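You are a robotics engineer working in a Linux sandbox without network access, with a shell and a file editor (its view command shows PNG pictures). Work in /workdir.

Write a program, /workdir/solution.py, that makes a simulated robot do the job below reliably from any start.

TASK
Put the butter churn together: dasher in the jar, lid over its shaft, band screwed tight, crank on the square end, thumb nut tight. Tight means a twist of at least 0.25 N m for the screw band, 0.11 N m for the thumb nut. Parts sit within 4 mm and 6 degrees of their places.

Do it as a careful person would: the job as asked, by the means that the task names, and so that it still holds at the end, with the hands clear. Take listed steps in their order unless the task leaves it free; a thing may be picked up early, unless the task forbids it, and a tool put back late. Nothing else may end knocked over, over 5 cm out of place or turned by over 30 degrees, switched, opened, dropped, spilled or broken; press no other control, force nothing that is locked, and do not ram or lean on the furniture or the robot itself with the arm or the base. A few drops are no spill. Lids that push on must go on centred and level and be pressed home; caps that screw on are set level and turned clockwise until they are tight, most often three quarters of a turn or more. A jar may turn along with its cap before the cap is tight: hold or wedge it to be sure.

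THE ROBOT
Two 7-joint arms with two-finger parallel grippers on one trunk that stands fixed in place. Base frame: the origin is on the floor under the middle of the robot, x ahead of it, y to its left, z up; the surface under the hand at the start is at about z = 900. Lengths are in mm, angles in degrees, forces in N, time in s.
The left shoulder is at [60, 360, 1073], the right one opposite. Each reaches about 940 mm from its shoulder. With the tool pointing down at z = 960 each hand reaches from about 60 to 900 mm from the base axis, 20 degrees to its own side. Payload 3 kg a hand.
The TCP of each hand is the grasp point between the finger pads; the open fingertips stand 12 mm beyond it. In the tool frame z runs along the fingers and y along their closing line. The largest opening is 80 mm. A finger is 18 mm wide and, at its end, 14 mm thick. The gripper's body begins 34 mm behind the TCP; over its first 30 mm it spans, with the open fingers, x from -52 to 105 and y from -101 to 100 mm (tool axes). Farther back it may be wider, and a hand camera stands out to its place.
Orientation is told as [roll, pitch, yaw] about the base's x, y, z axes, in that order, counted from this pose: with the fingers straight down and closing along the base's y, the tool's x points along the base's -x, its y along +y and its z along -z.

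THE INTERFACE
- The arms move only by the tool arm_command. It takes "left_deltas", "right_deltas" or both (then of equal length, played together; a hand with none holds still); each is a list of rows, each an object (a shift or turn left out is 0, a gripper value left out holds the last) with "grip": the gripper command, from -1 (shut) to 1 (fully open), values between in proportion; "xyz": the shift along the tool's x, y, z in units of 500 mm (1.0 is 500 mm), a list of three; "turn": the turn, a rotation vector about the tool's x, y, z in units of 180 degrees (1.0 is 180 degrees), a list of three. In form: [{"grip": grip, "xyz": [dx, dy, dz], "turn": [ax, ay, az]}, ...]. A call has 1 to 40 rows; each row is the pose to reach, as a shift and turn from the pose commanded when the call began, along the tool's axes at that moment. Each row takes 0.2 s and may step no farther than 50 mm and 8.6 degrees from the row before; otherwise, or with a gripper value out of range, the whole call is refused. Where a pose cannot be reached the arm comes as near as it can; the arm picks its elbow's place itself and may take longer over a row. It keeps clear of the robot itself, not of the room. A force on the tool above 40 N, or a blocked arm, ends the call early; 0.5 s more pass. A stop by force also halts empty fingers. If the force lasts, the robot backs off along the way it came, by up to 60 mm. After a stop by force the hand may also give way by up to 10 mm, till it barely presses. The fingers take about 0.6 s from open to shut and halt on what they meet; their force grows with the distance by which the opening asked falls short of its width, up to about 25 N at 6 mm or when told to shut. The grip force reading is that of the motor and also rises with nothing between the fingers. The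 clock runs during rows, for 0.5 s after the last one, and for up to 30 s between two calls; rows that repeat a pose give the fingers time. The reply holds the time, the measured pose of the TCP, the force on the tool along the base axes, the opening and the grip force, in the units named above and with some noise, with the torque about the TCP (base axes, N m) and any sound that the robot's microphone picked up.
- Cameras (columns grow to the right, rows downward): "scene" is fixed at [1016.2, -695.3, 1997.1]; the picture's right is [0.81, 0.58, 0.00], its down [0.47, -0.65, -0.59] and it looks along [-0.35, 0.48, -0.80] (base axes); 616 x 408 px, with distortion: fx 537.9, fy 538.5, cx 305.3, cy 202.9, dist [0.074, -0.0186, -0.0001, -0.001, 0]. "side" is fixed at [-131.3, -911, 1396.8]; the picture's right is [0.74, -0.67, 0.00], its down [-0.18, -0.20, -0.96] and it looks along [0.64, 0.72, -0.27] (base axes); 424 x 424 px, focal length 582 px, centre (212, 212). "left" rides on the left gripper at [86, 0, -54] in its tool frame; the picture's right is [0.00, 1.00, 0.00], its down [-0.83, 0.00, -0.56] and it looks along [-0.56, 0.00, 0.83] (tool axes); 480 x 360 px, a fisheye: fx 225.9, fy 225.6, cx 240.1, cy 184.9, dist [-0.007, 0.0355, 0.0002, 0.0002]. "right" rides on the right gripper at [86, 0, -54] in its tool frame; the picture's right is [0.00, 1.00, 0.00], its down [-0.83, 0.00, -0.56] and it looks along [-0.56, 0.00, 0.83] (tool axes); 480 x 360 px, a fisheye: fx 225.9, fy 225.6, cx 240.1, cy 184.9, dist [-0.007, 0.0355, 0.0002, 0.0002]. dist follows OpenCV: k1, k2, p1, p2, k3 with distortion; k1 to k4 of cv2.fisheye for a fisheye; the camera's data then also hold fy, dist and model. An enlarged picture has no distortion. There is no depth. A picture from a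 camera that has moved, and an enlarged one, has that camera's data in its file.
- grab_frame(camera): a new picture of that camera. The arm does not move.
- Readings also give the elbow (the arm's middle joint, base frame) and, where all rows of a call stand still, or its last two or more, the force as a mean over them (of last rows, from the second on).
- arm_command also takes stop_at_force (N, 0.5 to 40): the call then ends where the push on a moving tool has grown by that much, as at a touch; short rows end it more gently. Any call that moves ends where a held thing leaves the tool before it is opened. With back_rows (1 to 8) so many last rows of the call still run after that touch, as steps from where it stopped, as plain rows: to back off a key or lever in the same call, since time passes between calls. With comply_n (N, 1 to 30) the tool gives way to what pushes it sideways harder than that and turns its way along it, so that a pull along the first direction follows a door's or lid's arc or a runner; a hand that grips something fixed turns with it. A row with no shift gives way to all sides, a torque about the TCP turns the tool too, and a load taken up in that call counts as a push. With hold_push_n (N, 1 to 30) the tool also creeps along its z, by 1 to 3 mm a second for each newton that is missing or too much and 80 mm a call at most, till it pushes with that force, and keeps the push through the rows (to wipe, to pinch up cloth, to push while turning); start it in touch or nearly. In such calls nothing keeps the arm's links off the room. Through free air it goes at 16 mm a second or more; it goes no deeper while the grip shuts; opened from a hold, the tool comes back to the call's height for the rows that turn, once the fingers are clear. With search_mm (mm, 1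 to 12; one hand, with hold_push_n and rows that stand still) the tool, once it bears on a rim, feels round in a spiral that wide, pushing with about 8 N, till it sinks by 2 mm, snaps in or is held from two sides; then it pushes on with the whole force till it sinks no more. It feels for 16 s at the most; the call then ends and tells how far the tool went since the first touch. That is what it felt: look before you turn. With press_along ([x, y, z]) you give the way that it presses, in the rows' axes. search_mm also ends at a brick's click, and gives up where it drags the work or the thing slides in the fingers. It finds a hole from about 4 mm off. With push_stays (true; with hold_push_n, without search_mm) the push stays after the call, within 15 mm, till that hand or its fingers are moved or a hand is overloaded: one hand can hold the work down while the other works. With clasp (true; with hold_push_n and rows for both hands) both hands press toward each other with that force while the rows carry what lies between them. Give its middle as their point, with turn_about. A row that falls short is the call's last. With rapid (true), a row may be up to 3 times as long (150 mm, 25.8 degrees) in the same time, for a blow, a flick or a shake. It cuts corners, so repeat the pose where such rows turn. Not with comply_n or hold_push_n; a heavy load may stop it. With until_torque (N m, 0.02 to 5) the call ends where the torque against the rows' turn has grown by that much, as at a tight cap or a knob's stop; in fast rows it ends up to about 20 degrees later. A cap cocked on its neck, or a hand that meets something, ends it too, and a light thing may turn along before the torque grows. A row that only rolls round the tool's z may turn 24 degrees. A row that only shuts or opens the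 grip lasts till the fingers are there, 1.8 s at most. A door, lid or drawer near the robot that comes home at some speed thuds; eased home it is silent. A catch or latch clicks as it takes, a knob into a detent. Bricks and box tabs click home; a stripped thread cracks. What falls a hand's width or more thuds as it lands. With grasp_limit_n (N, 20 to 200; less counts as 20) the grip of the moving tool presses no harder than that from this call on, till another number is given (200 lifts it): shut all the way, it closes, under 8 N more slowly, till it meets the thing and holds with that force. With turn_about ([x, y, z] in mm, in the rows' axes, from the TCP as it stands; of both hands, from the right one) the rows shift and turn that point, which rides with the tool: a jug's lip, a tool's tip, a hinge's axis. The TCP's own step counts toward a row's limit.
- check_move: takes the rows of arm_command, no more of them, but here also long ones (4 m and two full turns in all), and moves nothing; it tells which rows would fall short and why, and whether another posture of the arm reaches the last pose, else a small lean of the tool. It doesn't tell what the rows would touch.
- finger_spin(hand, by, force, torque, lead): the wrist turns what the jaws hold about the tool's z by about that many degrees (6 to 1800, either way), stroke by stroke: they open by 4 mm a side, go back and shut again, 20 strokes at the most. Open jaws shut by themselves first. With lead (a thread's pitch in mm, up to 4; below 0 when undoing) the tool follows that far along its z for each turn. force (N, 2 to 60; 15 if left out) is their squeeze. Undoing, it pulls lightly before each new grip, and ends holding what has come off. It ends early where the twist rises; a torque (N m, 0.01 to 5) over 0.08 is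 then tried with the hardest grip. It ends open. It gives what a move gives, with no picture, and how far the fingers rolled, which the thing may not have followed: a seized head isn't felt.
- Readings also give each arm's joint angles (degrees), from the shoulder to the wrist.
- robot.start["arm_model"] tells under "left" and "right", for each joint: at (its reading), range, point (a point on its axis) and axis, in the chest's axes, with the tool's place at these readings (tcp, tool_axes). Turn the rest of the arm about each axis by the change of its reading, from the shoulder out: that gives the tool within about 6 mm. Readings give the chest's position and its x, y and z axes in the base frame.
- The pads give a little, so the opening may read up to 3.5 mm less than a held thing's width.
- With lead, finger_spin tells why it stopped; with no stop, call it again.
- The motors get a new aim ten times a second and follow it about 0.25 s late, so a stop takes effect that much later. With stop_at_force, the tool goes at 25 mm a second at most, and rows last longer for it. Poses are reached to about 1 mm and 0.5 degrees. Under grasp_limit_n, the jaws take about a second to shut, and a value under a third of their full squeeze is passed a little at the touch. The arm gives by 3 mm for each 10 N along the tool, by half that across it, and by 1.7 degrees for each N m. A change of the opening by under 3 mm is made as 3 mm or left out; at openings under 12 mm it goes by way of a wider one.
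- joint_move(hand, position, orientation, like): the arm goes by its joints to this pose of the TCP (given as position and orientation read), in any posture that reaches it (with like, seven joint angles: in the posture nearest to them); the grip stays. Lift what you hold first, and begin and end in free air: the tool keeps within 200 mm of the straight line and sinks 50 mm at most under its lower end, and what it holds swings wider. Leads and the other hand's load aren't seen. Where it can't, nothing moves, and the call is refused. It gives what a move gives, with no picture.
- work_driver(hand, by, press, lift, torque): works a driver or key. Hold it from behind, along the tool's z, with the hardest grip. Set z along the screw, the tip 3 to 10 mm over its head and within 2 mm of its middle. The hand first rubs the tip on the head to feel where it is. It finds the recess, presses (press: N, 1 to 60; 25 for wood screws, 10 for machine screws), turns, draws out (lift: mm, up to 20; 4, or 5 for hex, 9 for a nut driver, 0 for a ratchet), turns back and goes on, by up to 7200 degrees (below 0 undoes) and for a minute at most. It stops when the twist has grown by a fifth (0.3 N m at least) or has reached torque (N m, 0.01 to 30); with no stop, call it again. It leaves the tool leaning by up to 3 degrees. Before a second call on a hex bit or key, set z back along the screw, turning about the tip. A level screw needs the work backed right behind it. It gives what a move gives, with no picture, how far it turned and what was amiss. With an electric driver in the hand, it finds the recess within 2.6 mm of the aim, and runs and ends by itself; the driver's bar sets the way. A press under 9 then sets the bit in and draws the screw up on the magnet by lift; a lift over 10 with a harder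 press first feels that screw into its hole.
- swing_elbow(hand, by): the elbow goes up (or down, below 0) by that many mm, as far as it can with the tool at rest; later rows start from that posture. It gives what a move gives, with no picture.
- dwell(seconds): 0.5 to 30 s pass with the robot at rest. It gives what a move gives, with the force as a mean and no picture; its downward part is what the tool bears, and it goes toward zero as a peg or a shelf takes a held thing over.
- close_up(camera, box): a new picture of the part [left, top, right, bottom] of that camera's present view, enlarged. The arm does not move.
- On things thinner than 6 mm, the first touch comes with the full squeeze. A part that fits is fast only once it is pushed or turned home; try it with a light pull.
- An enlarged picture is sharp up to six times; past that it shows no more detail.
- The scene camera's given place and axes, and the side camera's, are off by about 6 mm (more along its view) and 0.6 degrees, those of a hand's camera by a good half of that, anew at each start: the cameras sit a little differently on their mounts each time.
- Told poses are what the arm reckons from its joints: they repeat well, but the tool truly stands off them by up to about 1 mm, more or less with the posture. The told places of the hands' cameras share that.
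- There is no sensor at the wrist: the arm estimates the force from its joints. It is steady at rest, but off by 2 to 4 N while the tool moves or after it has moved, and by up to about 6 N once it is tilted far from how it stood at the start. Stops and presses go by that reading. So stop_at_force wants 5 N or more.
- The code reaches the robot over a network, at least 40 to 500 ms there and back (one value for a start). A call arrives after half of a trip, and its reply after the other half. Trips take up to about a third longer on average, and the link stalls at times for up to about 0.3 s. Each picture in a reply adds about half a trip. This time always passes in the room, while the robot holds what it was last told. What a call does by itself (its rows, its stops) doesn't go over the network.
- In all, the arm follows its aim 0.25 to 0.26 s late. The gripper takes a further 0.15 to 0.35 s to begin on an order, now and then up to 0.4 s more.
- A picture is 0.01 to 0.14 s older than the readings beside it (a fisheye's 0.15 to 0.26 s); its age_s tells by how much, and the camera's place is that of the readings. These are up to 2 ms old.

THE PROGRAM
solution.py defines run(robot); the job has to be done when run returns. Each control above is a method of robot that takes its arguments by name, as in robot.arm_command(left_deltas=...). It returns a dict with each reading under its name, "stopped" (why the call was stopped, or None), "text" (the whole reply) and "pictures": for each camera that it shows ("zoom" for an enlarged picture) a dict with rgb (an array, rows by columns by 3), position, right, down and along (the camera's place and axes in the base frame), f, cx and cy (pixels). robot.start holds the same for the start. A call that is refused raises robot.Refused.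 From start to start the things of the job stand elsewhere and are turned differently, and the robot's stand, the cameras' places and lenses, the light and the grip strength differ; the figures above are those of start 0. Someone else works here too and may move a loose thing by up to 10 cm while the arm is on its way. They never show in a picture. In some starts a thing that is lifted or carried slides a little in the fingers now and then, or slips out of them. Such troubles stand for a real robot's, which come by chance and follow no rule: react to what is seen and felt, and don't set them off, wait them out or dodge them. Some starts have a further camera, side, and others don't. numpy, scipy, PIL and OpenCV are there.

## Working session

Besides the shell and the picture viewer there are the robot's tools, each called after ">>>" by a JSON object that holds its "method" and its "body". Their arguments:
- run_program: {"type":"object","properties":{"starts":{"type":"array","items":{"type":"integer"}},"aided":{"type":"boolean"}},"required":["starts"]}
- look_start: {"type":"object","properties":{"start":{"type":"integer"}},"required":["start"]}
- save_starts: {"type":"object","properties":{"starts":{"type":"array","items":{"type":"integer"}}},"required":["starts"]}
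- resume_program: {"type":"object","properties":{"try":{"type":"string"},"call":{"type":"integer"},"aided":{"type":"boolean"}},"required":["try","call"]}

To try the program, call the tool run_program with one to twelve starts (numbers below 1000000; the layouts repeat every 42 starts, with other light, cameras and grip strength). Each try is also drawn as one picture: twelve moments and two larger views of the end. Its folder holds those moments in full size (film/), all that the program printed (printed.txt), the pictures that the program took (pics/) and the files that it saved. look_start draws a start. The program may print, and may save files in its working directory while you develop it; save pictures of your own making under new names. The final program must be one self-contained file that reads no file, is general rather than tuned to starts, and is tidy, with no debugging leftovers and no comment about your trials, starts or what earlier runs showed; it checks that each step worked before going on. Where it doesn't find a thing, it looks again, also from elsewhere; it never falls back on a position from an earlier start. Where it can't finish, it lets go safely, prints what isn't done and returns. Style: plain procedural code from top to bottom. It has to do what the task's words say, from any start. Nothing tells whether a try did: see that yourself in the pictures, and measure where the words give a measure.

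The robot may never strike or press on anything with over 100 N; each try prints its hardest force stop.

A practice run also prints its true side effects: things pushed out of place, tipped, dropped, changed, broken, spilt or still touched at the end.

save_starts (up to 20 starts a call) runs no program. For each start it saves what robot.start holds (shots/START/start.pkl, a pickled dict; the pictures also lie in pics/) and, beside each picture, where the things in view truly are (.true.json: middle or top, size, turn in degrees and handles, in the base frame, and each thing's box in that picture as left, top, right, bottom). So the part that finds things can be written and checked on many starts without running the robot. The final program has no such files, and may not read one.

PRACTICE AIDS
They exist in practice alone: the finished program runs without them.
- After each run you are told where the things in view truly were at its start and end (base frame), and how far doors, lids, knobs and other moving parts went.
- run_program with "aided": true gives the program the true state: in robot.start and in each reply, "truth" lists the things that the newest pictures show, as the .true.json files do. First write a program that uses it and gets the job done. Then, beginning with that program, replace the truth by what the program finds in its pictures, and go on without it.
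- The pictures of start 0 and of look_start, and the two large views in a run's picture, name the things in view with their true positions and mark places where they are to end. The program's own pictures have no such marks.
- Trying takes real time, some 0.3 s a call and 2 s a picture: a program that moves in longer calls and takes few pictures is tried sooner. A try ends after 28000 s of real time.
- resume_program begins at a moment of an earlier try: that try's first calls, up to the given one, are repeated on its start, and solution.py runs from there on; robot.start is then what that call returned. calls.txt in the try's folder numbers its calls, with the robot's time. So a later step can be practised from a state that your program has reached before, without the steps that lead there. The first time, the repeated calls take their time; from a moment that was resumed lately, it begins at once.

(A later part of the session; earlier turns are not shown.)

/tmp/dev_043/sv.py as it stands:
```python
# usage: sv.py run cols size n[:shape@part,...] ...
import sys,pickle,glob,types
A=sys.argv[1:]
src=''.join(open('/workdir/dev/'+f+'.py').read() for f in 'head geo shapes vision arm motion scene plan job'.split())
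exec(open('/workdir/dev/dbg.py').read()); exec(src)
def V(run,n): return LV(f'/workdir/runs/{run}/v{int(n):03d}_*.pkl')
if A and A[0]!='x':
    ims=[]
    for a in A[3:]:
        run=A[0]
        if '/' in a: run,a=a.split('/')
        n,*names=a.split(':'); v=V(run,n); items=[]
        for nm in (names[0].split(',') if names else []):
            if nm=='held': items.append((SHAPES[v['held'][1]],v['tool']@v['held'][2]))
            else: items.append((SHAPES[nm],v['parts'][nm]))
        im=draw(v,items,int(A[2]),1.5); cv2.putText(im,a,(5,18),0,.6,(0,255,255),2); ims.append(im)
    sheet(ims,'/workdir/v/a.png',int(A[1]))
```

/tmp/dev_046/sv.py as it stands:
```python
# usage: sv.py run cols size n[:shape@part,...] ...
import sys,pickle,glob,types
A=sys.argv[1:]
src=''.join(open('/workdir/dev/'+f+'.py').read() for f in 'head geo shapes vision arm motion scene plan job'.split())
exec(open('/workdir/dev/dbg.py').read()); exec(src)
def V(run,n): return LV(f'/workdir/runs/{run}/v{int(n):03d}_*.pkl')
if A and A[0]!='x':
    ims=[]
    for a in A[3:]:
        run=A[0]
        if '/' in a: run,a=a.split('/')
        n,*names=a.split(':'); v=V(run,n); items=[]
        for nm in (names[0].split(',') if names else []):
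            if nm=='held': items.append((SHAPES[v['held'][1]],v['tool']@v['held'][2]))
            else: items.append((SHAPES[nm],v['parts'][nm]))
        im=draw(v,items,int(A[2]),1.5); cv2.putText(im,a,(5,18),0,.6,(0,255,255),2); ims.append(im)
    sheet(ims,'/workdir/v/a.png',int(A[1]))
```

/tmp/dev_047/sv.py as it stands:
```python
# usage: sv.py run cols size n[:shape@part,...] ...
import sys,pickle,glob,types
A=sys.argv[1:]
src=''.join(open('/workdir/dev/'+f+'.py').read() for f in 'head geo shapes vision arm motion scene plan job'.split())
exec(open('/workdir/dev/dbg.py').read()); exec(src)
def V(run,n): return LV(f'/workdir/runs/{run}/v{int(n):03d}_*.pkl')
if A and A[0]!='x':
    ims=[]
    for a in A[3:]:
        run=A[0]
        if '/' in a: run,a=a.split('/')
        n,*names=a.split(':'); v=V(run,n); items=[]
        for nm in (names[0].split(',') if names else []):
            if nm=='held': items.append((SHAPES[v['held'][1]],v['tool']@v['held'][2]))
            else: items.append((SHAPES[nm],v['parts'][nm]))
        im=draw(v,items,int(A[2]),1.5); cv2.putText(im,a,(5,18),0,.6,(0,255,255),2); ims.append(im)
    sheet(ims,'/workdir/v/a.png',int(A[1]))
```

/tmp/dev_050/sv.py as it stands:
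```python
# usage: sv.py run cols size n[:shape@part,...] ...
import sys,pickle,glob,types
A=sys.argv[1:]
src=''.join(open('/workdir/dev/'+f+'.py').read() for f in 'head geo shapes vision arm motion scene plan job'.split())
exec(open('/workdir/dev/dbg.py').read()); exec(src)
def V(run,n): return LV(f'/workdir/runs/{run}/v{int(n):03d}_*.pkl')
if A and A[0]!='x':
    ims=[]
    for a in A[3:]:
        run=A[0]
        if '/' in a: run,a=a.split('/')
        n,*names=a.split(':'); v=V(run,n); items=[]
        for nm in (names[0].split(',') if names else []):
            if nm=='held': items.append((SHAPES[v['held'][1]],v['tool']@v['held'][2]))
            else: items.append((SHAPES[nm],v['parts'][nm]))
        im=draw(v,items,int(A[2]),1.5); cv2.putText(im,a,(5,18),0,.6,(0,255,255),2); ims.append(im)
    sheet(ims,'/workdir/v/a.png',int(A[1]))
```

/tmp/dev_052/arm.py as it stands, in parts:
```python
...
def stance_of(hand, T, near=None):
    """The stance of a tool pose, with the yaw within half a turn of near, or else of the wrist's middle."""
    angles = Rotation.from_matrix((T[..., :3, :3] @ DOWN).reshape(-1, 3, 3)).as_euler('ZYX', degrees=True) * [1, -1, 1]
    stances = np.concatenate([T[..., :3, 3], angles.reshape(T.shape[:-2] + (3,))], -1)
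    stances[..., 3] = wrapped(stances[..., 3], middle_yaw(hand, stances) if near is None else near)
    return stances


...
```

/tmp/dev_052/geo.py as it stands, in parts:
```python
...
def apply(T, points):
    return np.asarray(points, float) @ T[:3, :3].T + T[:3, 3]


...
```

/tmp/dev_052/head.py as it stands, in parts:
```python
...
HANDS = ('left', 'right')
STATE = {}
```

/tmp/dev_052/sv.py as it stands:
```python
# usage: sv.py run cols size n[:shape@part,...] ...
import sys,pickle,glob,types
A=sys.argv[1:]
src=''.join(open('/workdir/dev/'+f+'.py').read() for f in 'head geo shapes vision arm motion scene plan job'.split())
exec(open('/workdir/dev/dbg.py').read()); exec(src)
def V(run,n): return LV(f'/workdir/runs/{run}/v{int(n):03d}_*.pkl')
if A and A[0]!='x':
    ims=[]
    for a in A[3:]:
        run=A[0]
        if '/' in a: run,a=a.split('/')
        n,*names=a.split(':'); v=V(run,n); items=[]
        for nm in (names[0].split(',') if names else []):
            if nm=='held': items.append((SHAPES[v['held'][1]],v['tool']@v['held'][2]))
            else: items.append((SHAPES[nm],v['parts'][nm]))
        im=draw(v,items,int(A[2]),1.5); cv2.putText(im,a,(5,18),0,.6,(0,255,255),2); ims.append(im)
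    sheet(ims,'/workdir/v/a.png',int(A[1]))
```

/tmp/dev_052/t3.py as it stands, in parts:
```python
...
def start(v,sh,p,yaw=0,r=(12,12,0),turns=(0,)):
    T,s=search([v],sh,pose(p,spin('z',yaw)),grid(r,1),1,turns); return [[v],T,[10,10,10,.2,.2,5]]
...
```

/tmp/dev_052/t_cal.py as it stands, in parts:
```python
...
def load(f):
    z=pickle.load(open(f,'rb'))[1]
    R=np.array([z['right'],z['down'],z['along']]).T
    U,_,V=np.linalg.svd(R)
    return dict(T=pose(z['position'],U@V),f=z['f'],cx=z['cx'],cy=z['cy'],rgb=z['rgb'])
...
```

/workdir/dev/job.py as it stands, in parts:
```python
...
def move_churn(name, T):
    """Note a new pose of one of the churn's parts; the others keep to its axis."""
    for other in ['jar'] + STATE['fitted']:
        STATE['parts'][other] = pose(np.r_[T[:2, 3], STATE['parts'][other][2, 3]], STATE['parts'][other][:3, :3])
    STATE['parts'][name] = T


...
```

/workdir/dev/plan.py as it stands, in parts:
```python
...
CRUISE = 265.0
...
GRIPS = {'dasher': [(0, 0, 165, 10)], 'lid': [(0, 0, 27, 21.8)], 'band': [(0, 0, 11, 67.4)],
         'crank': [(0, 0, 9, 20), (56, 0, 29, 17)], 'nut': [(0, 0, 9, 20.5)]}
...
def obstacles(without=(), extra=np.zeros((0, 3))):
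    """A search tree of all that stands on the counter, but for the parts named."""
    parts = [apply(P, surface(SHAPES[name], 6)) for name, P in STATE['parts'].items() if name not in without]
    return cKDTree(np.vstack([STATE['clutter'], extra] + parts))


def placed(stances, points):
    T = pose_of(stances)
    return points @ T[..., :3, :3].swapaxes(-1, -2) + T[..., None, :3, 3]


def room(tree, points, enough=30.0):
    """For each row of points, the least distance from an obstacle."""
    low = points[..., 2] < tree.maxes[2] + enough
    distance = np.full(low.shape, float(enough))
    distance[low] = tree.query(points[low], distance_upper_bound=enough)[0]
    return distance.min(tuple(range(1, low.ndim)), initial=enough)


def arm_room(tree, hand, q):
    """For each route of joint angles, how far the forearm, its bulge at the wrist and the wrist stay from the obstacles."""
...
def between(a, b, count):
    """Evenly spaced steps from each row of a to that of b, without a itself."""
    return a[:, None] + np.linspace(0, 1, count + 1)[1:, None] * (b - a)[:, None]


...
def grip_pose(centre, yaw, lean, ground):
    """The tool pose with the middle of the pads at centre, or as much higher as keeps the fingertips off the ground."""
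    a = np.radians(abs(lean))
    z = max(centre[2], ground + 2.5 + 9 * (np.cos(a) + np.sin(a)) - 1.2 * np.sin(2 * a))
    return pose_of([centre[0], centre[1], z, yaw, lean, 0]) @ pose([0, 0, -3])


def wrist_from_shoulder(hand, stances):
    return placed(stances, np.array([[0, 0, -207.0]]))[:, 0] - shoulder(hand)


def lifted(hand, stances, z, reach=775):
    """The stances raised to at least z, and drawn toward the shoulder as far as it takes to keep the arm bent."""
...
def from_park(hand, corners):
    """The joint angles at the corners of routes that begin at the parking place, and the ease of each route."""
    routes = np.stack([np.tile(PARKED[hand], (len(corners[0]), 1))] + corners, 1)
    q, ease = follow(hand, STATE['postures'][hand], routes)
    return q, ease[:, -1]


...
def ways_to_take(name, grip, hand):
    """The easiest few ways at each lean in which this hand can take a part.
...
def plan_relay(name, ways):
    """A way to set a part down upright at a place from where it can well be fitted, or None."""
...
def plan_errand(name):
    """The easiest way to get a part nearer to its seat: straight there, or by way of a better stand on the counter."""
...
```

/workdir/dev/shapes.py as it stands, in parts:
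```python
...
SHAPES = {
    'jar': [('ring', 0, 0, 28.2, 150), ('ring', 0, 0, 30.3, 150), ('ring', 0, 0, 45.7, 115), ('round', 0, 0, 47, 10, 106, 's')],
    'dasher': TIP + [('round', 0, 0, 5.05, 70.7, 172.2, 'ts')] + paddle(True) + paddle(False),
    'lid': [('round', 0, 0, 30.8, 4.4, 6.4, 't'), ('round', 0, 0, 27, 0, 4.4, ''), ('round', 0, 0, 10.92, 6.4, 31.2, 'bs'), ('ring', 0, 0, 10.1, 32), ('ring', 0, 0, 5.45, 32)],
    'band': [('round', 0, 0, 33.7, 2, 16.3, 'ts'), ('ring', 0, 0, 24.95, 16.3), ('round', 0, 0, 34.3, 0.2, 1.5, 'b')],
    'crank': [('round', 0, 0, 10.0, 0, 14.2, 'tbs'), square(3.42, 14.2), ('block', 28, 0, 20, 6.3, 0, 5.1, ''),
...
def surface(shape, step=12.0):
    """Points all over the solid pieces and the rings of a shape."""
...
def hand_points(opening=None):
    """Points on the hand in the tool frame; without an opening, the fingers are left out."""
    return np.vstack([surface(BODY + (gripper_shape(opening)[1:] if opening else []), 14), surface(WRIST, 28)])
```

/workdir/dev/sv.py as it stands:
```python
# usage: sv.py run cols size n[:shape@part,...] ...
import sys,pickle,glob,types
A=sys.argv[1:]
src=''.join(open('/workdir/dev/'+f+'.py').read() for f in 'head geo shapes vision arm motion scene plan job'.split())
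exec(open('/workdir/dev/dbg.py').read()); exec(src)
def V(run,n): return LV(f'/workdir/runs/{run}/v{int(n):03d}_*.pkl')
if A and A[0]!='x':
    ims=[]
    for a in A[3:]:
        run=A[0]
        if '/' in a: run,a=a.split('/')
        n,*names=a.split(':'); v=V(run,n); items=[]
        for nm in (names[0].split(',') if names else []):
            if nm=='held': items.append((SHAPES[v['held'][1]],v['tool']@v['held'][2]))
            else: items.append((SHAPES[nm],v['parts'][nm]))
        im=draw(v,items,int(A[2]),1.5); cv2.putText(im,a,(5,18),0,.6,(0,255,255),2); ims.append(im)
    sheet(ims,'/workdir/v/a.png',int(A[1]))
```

```bash
cd /workdir/dev; cat > t56.py <<'E'
import sys; A0=sys.argv[1:]; sys.argv=['x','x']
exec(open('/workdir/dev/sv.py').read())
import time,os
def note(*a): pass
name='nut'
for d in A0:
  for cp in ('survey_','tighten_band_','run_errand_crank'):
    f='/workdir/runs/%s/state_%s.pkl'%(d,cp)
    if not os.path.exists(f): print(d,cp,'none'); continue
    STATE.update(pickle.load(open(f,'rb'))); STATE['failed']=[]
    print(d,cp,STATE['parts']['jar'][:2,3].round())
    c=STATE['clutter']; h=c[(c[:,0]<900)&(c[:,1]>-240)&(c[:,1]<-100)]
    if cp=='survey_':
        for x in np.unique(h[:,0]): p=h[h[:,0]==x]; print('   ',x,p[:,1].min(),p[:,1].max(),p[:,2].min(),p[:,2].max())
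    P=STATE['parts'][name]; hand='right'
    tc=cKDTree(c); tp=cKDTree(np.vstack([apply(Q,surface(SHAPES[n],6)) for n,Q in STATE['parts'].items() if n in ['jar']+STATE['fitted']]))
    for lean in (-30,-36,-42,-50):
        o=''
        for yaw in range(150,211,5):
            H=stance_of(hand,grip_pose(apply(P,[0,0,9]),yaw,lean,901)[None]); pts=placed(H,hand_points(42))
            q,e=from_park(hand,[H+[-60,0,200,0,0,0],H]); q=q[:,-1:]
            o+=' %d:%d,%d|%d,%d'%(yaw,room(tc,pts)[0],arm_room(tc,hand,q)[0],room(tp,pts)[0],arm_room(tp,hand,q)[0])
        print(lean,o)
E
python3 t56.py 049_start44 053_start86
```

```text
049_start44 survey_ [754.  26.]
    808.0 -176.0 -160.0 1045.0 1069.0
    816.0 -184.0 -160.0 1045.0 1069.0
    824.0 -184.0 -168.0 1045.0 1069.0
    832.0 -192.0 -168.0 1045.0 1069.0
    840.0 -200.0 -176.0 1037.0 1061.0
    848.0 -208.0 -184.0 1037.0 1069.0
    856.0 -216.0 -192.0 1045.0 1069.0
    864.0 -216.0 -192.0 1045.0 1069.0
    872.0 -224.0 -200.0 1045.0 1061.0
    880.0 -232.0 -208.0 1037.0 1061.0
    888.0 -232.0 -216.0 1037.0 1061.0
    896.0 -232.0 -208.0 1029.0 1061.0
-30  150:4,14|30,28 155:5,13|30,9 160:3,8|30,21 165:4,6|30,30 170:2,6|30,30 175:3,7|30,30 180:2,7|30,30 185:2,8|30,30 190:1,9|30,30 195:1,9|30,30 200:0,7|30,30 205:2,7|30,30 210:2,8|30,30
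-36  150:8,21|30,9 155:4,17|30,23 160:4,14|30,30 165:5,13|30,30 170:4,14|29,30 175:3,15|27,30 180:3,16|29,30 185:2,15|30,30 190:4,11|30,30 195:2,7|30,30 200:3,5|30,30 205:2,5|30,30 210:2,7|30,30
-42  150:16,25|17,4 155:11,21|25,13 160:3,19|27,23 165:1,19|21,30 170:4,20|17,30 175:3,21|18,30 180:3,24|22,30 185:2,21|27,30 190:4,16|30,30 195:4,13|30,30 200:2,11|30,30 205:2,11|30,30 210:2,12|30,30
-50  150:30,30|2,-21 155:27,28|5,-8 160:23,26|14,6 165:20,25|8,22 170:18,25|6,30 175:13,27|9,30 180:6,30|16,30 185:3,30|24,30 190:5,30|30,30 195:4,29|30,30 200:2,26|30,30 205:3,25|30,30 210:2,25|30,30
049_start44 tighten_band_ [748.  28.]
-30  150:3,17|30,23 155:6,15|30,5 160:4,11|30,16 165:4,9|30,24 170:2,9|30,30 175:3,9|30,30 180:2,10|30,30 185:2,11|30,30 190:0,11|30,30 195:2,9|30,30 200:1,7|30,30 205:3,7|30,30 210:1,8|30,30
-36  150:8,24|30,4 155:4,19|30,18 160:4,17|30,28 165:4,16|30,30 170:3,17|30,30 175:2,18|30,30 180:3,19|30,30 185:3,16|30,30 190:3,11|30,30 195:2,7|30,30 200:3,5|30,30 205:2,5|30,30 210:2,7|30,30
-42  150:15,29|14,1 155:13,25|22,9 160:10,22|30,19 165:2,22|26,30 170:7,22|23,30 175:3,24|22,30 180:3,28|25,30 185:2,22|30,30 190:4,16|30,30 195:4,12|30,30 200:1,10|30,30 205:3,10|30,30 210:2,12|30,30
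-50  150:30,30|0,-25 155:30,30|2,-13 160:26,28|16,1 165:21,26|13,17 170:18,27|11,30 175:17,29|13,30 180:12,30|19,30 185:3,30|28,30 190:5,30|30,30 195:3,29|30,30 200:2,26|30,30 205:3,24|30,30 210:2,24|30,30
049_start44 run_errand_crank [749.  27.]
-30  150:3,16|30,22 155:6,15|30,4 160:4,10|30,15 165:4,9|30,24 170:2,9|30,30 175:3,9|30,30 180:2,10|30,30 185:2,10|30,30 190:0,11|30,30 195:2,9|30,30 200:1,7|30,30 205:3,7|30,30 210:1,8|30,30
-36  150:8,24|30,4 155:4,19|30,17 160:4,17|30,28 165:4,16|30,30 170:3,16|30,30 175:2,17|30,30 180:3,19|30,30 185:3,16|30,30 190:3,11|30,30 195:2,7|30,30 200:3,5|30,30 205:2,5|30,30 210:2,7|30,30
-42  150:15,29|14,0 155:13,25|22,8 160:10,22|30,18 165:2,21|25,30 170:7,22|21,30 175:3,24|21,30 180:3,27|24,30 185:2,22|30,30 190:4,16|30,30 195:4,12|30,30 200:1,10|30,30 205:3,10|30,30 210:2,12|30,30
-50  150:30,30|1,-26 155:30,30|1,-13 160:26,28|15,1 165:21,26|12,16 170:18,26|9,30 175:17,28|11,30 180:12,30|18,30 185:3,30|26,30 190:5,30|30,30 195:3,29|30,30 200:2,26|30,30 205:3,24|30,30 210:2,24|30,30
053_start86 survey_ [755.  26.]
    808.0 -176.0 -168.0 1045.0 1069.0
    816.0 -184.0 -160.0 1045.0 1069.0
    824.0 -200.0 -160.0 1037.0 1077.0
    832.0 -208.0 -168.0 1037.0 1077.0
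    840.0 -216.0 -176.0 1045.0 1077.0
    848.0 -216.0 -176.0 1037.0 1069.0
    856.0 -216.0 -184.0 1037.0 1069.0
    864.0 -224.0 -192.0 1037.0 1069.0
    872.0 -224.0 -200.0 1037.0 1069.0
    880.0 -232.0 -208.0 1037.0 1061.0
    888.0 -232.0 -208.0 1037.0 1069.0
    896.0 -232.0 -200.0 1021.0 1053.0
-30  150:1,14|30,11 155:3,15|30,6 160:3,7|30,20 165:4,5|30,29 170:2,5|30,30 175:3,5|30,30 180:2,6|30,30 185:1,7|30,30 190:1,8|30,30 195:2,8|30,30 200:0,7|30,30 205:1,6|30,30 210:2,2|30,30
-36  150:7,21|30,8 155:3,15|30,22 160:5,13|30,30 165:3,12|30,30 170:5,13|30,30 175:3,13|29,30 180:3,15|30,30 185:1,14|30,30 190:4,9|30,30 195:3,6|30,30 200:1,4|30,30 205:2,5|30,30 210:3,1|30,30
-42  150:15,26|18,5 155:13,21|26,13 160:7,18|28,24 165:2,18|22,30 170:3,18|19,30 175:5,20|19,30 180:2,23|23,30 185:3,19|29,30 190:2,14|30,30 195:4,11|30,30 200:2,9|30,30 205:1,10|30,30 210:2,8|30,30
-50  150:30,30|2,-20 155:27,29|5,-7 160:24,25|15,7 165:19,24|9,23 170:17,24|7,30 175:15,26|10,30 180:9,30|17,30 185:1,30|25,30 190:3,30|30,30 195:3,27|30,30 200:3,24|30,30 205:3,23|30,30 210:2,24|30,30
053_start86 tighten_band_ [760.  14.]
-30  150:1,15|30,3 155:3,15|30,-2 160:3,8|30,9 165:4,7|30,18 170:2,7|30,24 175:3,7|30,30 180:2,8|28,30 185:1,9|26,30 190:1,9|26,30 195:2,8|29,30 200:0,7|30,30 205:1,6|30,30 210:2,2|30,30
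-36  150:7,22|19,-1 155:3,17|26,12 160:5,14|30,23 165:3,14|25,30 170:5,14|20,30 175:3,15|18,30 180:3,17|19,30 185:1,14|20,30 190:4,9|22,30 195:3,6|27,30 200:1,4|30,30 205:2,5|30,30 210:3,1|30,30
-42  150:15,27|3,-6 155:13,22|10,1 160:7,20|19,10 165:2,19|12,21 170:3,20|8,30 175:5,22|7,30 180:2,26|10,30 185:3,19|16,30 190:2,14|20,30 195:4,11|26,30 200:2,9|30,30 205:1,10|30,30 210:2,8|30,30
-50  150:30,30|0,-31 155:27,29|0,-19 160:24,26|7,-5 165:19,24|2,10 170:17,25|4,26 175:15,27|2,30 180:9,30|4,30 185:1,30|12,30 190:3,30|18,30 195:3,27|26,30 200:3,24|30,30 205:3,23|30,30 210:2,24|30,30
053_start86 run_errand_crank [761.  15.]
-30  150:1,15|23,4 155:3,15|30,-1 160:3,9|30,10 165:4,7|30,18 170:2,7|30,25 175:3,7|30,30 180:2,8|29,30 185:1,9|26,30 190:1,9|27,30 195:2,8|30,30 200:0,7|30,30 205:1,6|30,30 210:2,2|30,30
-36  150:7,22|17,0 155:3,17|26,12 160:5,15|30,23 165:3,14|25,30 170:5,15|20,30 175:3,16|18,30 180:3,17|20,30 185:1,14|21,30 190:4,9|23,30 195:3,6|28,30 200:1,4|30,30 205:2,5|30,30 210:3,1|30,30
-42  150:15,27|3,-10 155:13,22|11,2 160:7,20|20,11 165:2,19|13,22 170:3,20|8,30 175:5,22|7,30 180:2,26|11,30 185:3,19|17,30 190:2,14|21,30 195:4,11|27,30 200:2,9|30,30 205:1,10|30,30 210:2,8|30,30
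-50  150:30,30|1,-31 155:27,29|1,-19 160:24,26|7,-4 165:19,24|1,10 170:17,25|4,26 175:15,27|2,30 180:9,30|5,30 185:1,30|13,30 190:3,30|18,30 195:3,27|27,30 200:3,24|30,30 205:3,23|30,30 210:2,24|30,30
```

```bash
cd /workdir/dev; cat > t57.py <<'E'
import sys; A0=sys.argv[1:]; sys.argv=['x','x']
exec(open('/workdir/dev/sv.py').read())
import time,os
def note(*a): pass
def show(p): return p and '%s%s c%.0f hold %s via %s %s'%(p['hand'][0],'R'*p['relay'],p['cost'],p['hold'][3:5].round(),(p['start']-p['hold'])[:3].round(),np.round(p['dbg']))
for d in A0:
    for cp in ('survey_','run_errand_lid','run_errand_band','tighten_band_','run_errand_crank'):
        f='/workdir/runs/%s/state_%s.pkl'%(d,cp)
        if not os.path.exists(f): continue
        STATE.update(pickle.load(open(f,'rb'))); STATE['failed']=[]
        w=[x for h in HANDS for x in ways_to_take('nut',GRIPS['nut'][0],h)]
        print(d,cp,STATE['parts']['jar'][:2,3].round(),sorted((round(x['cost']),*x['hold'][3:5].round().tolist()) for x in w)[:4],show(plan_relay('nut',w) if w else None),flush=True)
    for xy in ((755,25),(755,45),(770,45),(740,45),(755,60)):
        J=STATE['parts']['jar'].copy(); J[:2,3]=xy; move_churn('jar',J)
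        print('  ',xy,show(plan_errand('nut')),flush=True)
E
python3 t57.py 049_start44 > /tmp/o0 & python3 t57.py 053_start86; wait; cat /tmp/o0
```

```text
053_start86 survey_ [755.  26.] [(88, 150.0, -42.0), (141, 190.0, -42.0), (145, 180.0, -42.0)] rR c244 hold [150. -42.] via [-55.  32.  90.] [ 3. 21.]
053_start86 run_errand_lid [754.  26.] [(90, 150.0, -42.0), (141, 190.0, -42.0), (145, 180.0, -42.0)] rR c208 hold [150. -42.] via [-55.  32.  90.] [ 3. 21.]
053_start86 run_errand_band [755.  24.] [(141, 190.0, -42.0), (145, 180.0, -42.0)] rR c286 hold [180. -42.] via [-100.    0.   46.] [ 2. 27.]
053_start86 tighten_band_ [760.  14.] [(141, 190.0, -42.0)] None
053_start86 run_errand_crank [761.  15.] [(141, 190.0, -42.0)] None
   (755, 25) r c131 hold [180. -50.] via [-100.    0.   46.] [ 4. 47.]
   (755, 45) r c89 hold [180. -50.] via [-100.    0.   46.] [ 8. 47.]
   (770, 45) r c89 hold [180. -50.] via [-100.    0.   46.] [ 8. 47.]
   (740, 45) r c89 hold [180. -50.] via [-100.    0.   46.] [ 8. 47.]
   (755, 60) r c49 hold [170. -50.] via [-98.  17.  46.] [10. 44.]
049_start44 survey_ [754.  26.] [(71, 150.0, -42.0), (90, 180.0, -42.0), (130, 170.0, -50.0)] rR c207 hold [150. -42.] via [-55.  32.  90.] [ 3. 21.]
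049_start44 run_errand_lid [755.  25.] [(96, 180.0, -42.0), (152, 150.0, -42.0)] rR c196 hold [180. -42.] via [-100.    0.   46.] [ 3. 26.]
049_start44 run_errand_band [754.  25.] [(105, 180.0, -42.0), (135, 170.0, -50.0), (185, 160.0, -30.0)] rR c199 hold [180. -42.] via [-100.   -0.   46.] [ 3. 28.]
049_start44 tighten_band_ [748.  28.] [(87, 180.0, -42.0), (135, 170.0, -50.0), (181, 160.0, -30.0), (190, -20.0, 30.0)] rR c171 hold [180. -42.] via [-100.   -0.   46.] [ 4. 28.]
049_start44 run_errand_crank [749.  27.] [(87, 180.0, -42.0), (103, 180.0, -50.0), (135, 170.0, -50.0), (184, 160.0, -30.0)] rR c184 hold [180. -50.] via [-100.   -0.   46.] [ 4. 45.]
   (755, 25) r c232 hold [180. -50.] via [-100.   -0.   46.] [ 3. 47.]
   (755, 45) r c122 hold [180. -50.] via [-100.   -0.   46.] [11. 47.]
   (770, 45) r c122 hold [180. -50.] via [-100.   -0.   46.] [11. 45.]
   (740, 45) r c122 hold [180. -50.] via [-100.   -0.   46.] [11. 47.]
   (755, 60) r c63 hold [170. -50.] via [-98.  17.  46.] [ 8. 42.]
```

```bash
cd /workdir/dev; cat > t58.py <<'E'
import sys; A0=sys.argv[1:]; sys.argv=['x','x']
exec(open('/workdir/dev/sv.py').read())
import time,os
d,cp=A0[:2]
STATE.update(pickle.load(open('/workdir/runs/%s/state_%s.pkl'%(d,cp),'rb'))); STATE['failed']=[]
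hand='right'; name='nut'; P=STATE['parts'][name]
for xy in (STATE['parts']['jar'][:2,3].copy(),(755,25),(755,55)):
    J=STATE['parts']['jar'].copy(); J[:2,3]=xy; move_churn('jar',J)
    tree=obstacles([name]); pts=hand_points(42); res=[]
    H=np.array([stance_of(hand,grip_pose(apply(P,[0,0,9]),y,l,901)[None])[0] for y in list(range(140,200,5))+list(range(-50,30,5)) for l in (-30,-36,-42,-46,-50,30,36)])
    H=H[np.linalg.norm(wrist_from_shoulder(hand,H),axis=1)<812]; H=H[placed(H,hand_points())[:,:,2].min(1)>906]
    r0=room(tree,placed(H,pts)); H=H[r0>6]
    for h in H:
        V=np.array([[np.cos(np.radians(a))*np.cos(np.radians(e)),np.sin(np.radians(a))*np.cos(np.radians(e)),np.sin(np.radians(e))] for e in (25,40,55,75) for a in range(0,360,15)]+[[0,0,1]])
        hold=np.tile(h,(len(V),1)); start=hold+np.c_[110*V,0*V]; high=lifted(hand,start,901+CRUISE)
        q,e=from_park(hand,[high,start,hold]); c=arm_room(tree,hand,q)*(e>2)
        for k in np.flatnonzero(c>5):
            path=np.concatenate([between(start[[k]],hold[[k]],11),between(high[[k]],start[[k]],10)],1)
            res.append((round(min(c[k],room(tree,placed(path,pts))[0])),round(c[k]),round(e[k]),h[3:5].round().tolist(),(110*V[k]).round().tolist()))
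    print(np.round(xy)); [print('  ',r) for r in sorted(res,reverse=True)[:8]]
E
timeout 550 python3 t58.py 049_start44 run_errand_crank > /tmp/o0 & timeout 550 python3 t58.py 053_start86 run_errand_crank; wait; cat /tmp/o0
```

```text
[761.  15.]
   (2, 12, 17, [160.0, -42.0], [-63.0, 0.0, 90.0])
   (1, 12, 17, [160.0, -42.0], [-42.0, -73.0, 71.0])
   (1, 12, 17, [160.0, -42.0], [-45.0, -45.0, 90.0])
   (1, 12, 17, [160.0, -42.0], [-50.0, -86.0, 46.0])
   (1, 12, 17, [160.0, -42.0], [-55.0, -32.0, 90.0])
   (1, 12, 17, [160.0, -42.0], [-60.0, -60.0, 71.0])
   (1, 12, 17, [160.0, -42.0], [-61.0, -16.0, 90.0])
   (1, 12, 17, [160.0, -42.0], [-70.0, -70.0, 46.0])
[755  25]
   (4, 30, 26, [180.0, -50.0], [-100.0, 0.0, 46.0])
   (2, 30, 27, [180.0, -50.0], [-7.0, -27.0, 106.0])
   (2, 30, 27, [180.0, -50.0], [-96.0, -26.0, 46.0])
   (2, 30, 22, [180.0, -50.0], [-7.0, 27.0, 106.0])
   (2, 28, 26, [175.0, -50.0], [-86.0, -50.0, 46.0])
   (2, 28, 21, [175.0, -50.0], [0.0, 0.0, 110.0])
   (2, 28, 10, [175.0, -50.0], [16.0, 61.0, 90.0])
   (2, 27, 25, [175.0, -46.0], [-45.0, -45.0, 90.0])
[755  55]
   (10, 22, 7, [150.0, -42.0], [-81.0, 22.0, 71.0])
   (9, 30, 26, [180.0, -50.0], [-96.0, 26.0, 46.0])
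   (5, 28, 26, [175.0, -50.0], [-100.0, 0.0, 46.0])
   (5, 14, 18, [155.0, -50.0], [-61.0, 16.0, 90.0])
   (4, 30, 26, [180.0, -50.0], [-81.0, 22.0, 71.0])
   (4, 30, 26, [180.0, -50.0], [-100.0, 0.0, 46.0])
   (4, 26, 25, [175.0, -46.0], [-100.0, 0.0, 46.0])
   (4, 23, 19, [160.0, -46.0], [-100.0, 0.0, 46.0])
[749.  27.]
   (3, 30, 27, [180.0, -50.0], [-100.0, 0.0, 46.0])
   (3, 9, 14, [155.0, -42.0], [-55.0, 32.0, 90.0])
   (3, 8, 8, [170.0, -46.0], [0.0, 84.0, 71.0])
   (2, 30, 27, [180.0, -50.0], [-86.0, -50.0, 46.0])
   (2, 30, 27, [180.0, -50.0], [-96.0, -26.0, 46.0])
   (2, 30, 26, [175.0, -50.0], [-0.0, -28.0, 106.0])
   (2, 29, 26, [175.0, -50.0], [-86.0, -50.0, 46.0])
   (2, 29, 22, [175.0, -50.0], [0.0, 0.0, 110.0])
[755  25]
   (3, 8, 14, [155.0, -42.0], [-55.0, 32.0, 90.0])
   (2, 30, 27, [180.0, -50.0], [-86.0, -50.0, 46.0])
   (2, 30, 27, [180.0, -50.0], [-96.0, -26.0, 46.0])
   (2, 30, 27, [180.0, -50.0], [-100.0, 0.0, 46.0])
   (2, 30, 26, [175.0, -50.0], [-0.0, -28.0, 106.0])
   (2, 29, 26, [175.0, -50.0], [-86.0, -50.0, 46.0])
   (2, 29, 22, [175.0, -50.0], [0.0, 0.0, 110.0])
   (2, 28, 26, [175.0, -46.0], [-20.0, -20.0, 106.0])
[755  55]
   (8, 8, 12, [150.0, -46.0], [-45.0, 45.0, 90.0])
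   (8, 8, 12, [150.0, -46.0], [-55.0, 32.0, 90.0])
   (7, 20, 8, [150.0, -42.0], [-60.0, 60.0, 71.0])
   (7, 20, 8, [150.0, -42.0], [-81.0, 22.0, 71.0])
   (7, 12, 18, [155.0, -50.0], [-61.0, 16.0, 90.0])
   (7, 8, 12, [150.0, -46.0], [-61.0, 16.0, 90.0])
   (6, 30, 27, [180.0, -50.0], [-96.0, 26.0, 46.0])
   (6, 25, 14, [155.0, -42.0], [-100.0, 0.0, 46.0])
```

```bash
cd /workdir/dev; ls; wc -l *.py; cat b.sh final.sh
```

```text
C20.pkl
arm.py
b.sh
base.py
dbg.py
dev.py
e1.py
e10.py
e11.py
e12.py
e13.py
e14.py
e15.py
e16.py
e17.py
e18.py
e19.py
e2.py
e20.py
e21.py
e22.py
e23.py
e24.py
e25.py
e26.py
e27.py
e28.py
e3.py
e30.py
e31.py
e4.py
e5.py
e6.py
e7.py
e8.py
e9.py
final.sh
fing.pkl
geo.py
head.py
job.py
lay.py
lg.sh
mkres.sh
motion.py
motion0.py
plan.py
plan0.py
res.py
scene.py
shapes.py
st.py
sv.py
t1.py
t10.py
t11.py
t12.py
t13.py
t14.py
t15.py
t16.py
t17.py
t18.py
t19.py
t2.py
t20.py
t21.py
t22.py
t23.py
t24.py
t25.py
t26.py
t27.py
t3.py
t30.py
t31.py
t32.py
t33.py
t34.py
t35.py
t36.py
t37.py
t4.py
t40.py
t41.py
t42.py
t43.py
t44.py
t45.py
t46.py
t47.py
t48.py
t49.py
t5.py
t50.py
t51.py
t52.py
t53.py
t54.py
t55.py
t56.py
t57.py
t58.py
t6.py
t7.py
t8.py
t9.py
t_cal.py
vision.py
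xp.py
    69 arm.py
    39 base.py
    54 dbg.py
    48 dev.py
    40 e1.py
    20 e10.py
    40 e11.py
    24 e12.py
    17 e13.py
    16 e14.py
    17 e15.py
    22 e16.py
    29 e17.py
     7 e18.py
    16 e19.py
    47 e2.py
    26 e20.py
    10 e21.py
    14 e22.py
    27 e23.py
    25 e24.py
    27 e25.py
    19 e26.py
    18 e27.py
    11 e28.py
    63 e3.py
    26 e30.py
    11 e31.py
    19 e4.py
    37 e5.py
    24 e6.py
    45 e7.py
    19 e8.py
    26 e9.py
    55 geo.py
     8 head.py
   620 job.py
    15 lay.py
   125 motion.py
   102 motion0.py
   338 plan.py
   184 plan0.py
     5 res.py
   156 scene.py
   147 shapes.py
    13 st.py
    17 sv.py
    17 t1.py
    27 t10.py
    70 t11.py
    72 t12.py
     4 t13.py
    22 t14.py
     5 t15.py
    24 t16.py
    16 t17.py
    19 t18.py
    27 t19.py
    18 t2.py
    20 t20.py
     6 t21.py
    14 t22.py
    22 t23.py
    18 t24.py
    15 t25.py
    10 t26.py
     9 t27.py
    27 t3.py
    20 t30.py
    18 t31.py
    11 t32.py
    22 t33.py
     6 t34.py
    10 t35.py
    16 t36.py
    11 t37.py
    15 t4.py
     9 t40.py
    18 t41.py
    16 t42.py
    12 t43.py
     9 t44.py
    33 t45.py
     9 t46.py
    12 t47.py
    13 t48.py
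    14 t49.py
    12 t5.py
    26 t50.py
    16 t51.py
    19 t52.py
    11 t53.py
    21 t54.py
    16 t55.py
    23 t56.py
    15 t57.py
    20 t58.py
    26 t6.py
    20 t7.py
     6 t8.py
    10 t9.py
    42 t_cal.py
   145 vision.py
    46 xp.py
  3947 total
#!/bin/bash
cd /workdir/dev; cat head.py geo.py shapes.py vision.py arm.py motion.py scene.py plan.py job.py dev.py $1 > ../solution.py; python3 -m py_compile ../solution.py; python3 -m pyflakes ../solution.py 2>/dev/null
#!/bin/bash
cd /workdir/dev; cat head.py geo.py shapes.py vision.py arm.py motion.py scene.py plan.py job.py | grep -v '# dev$' > ../solution.py; python3 -m py_compile ../solution.py; python3 -m pyflakes ../solution.py; rm -rf ../__pycache__; wc -l ../solution.py
```

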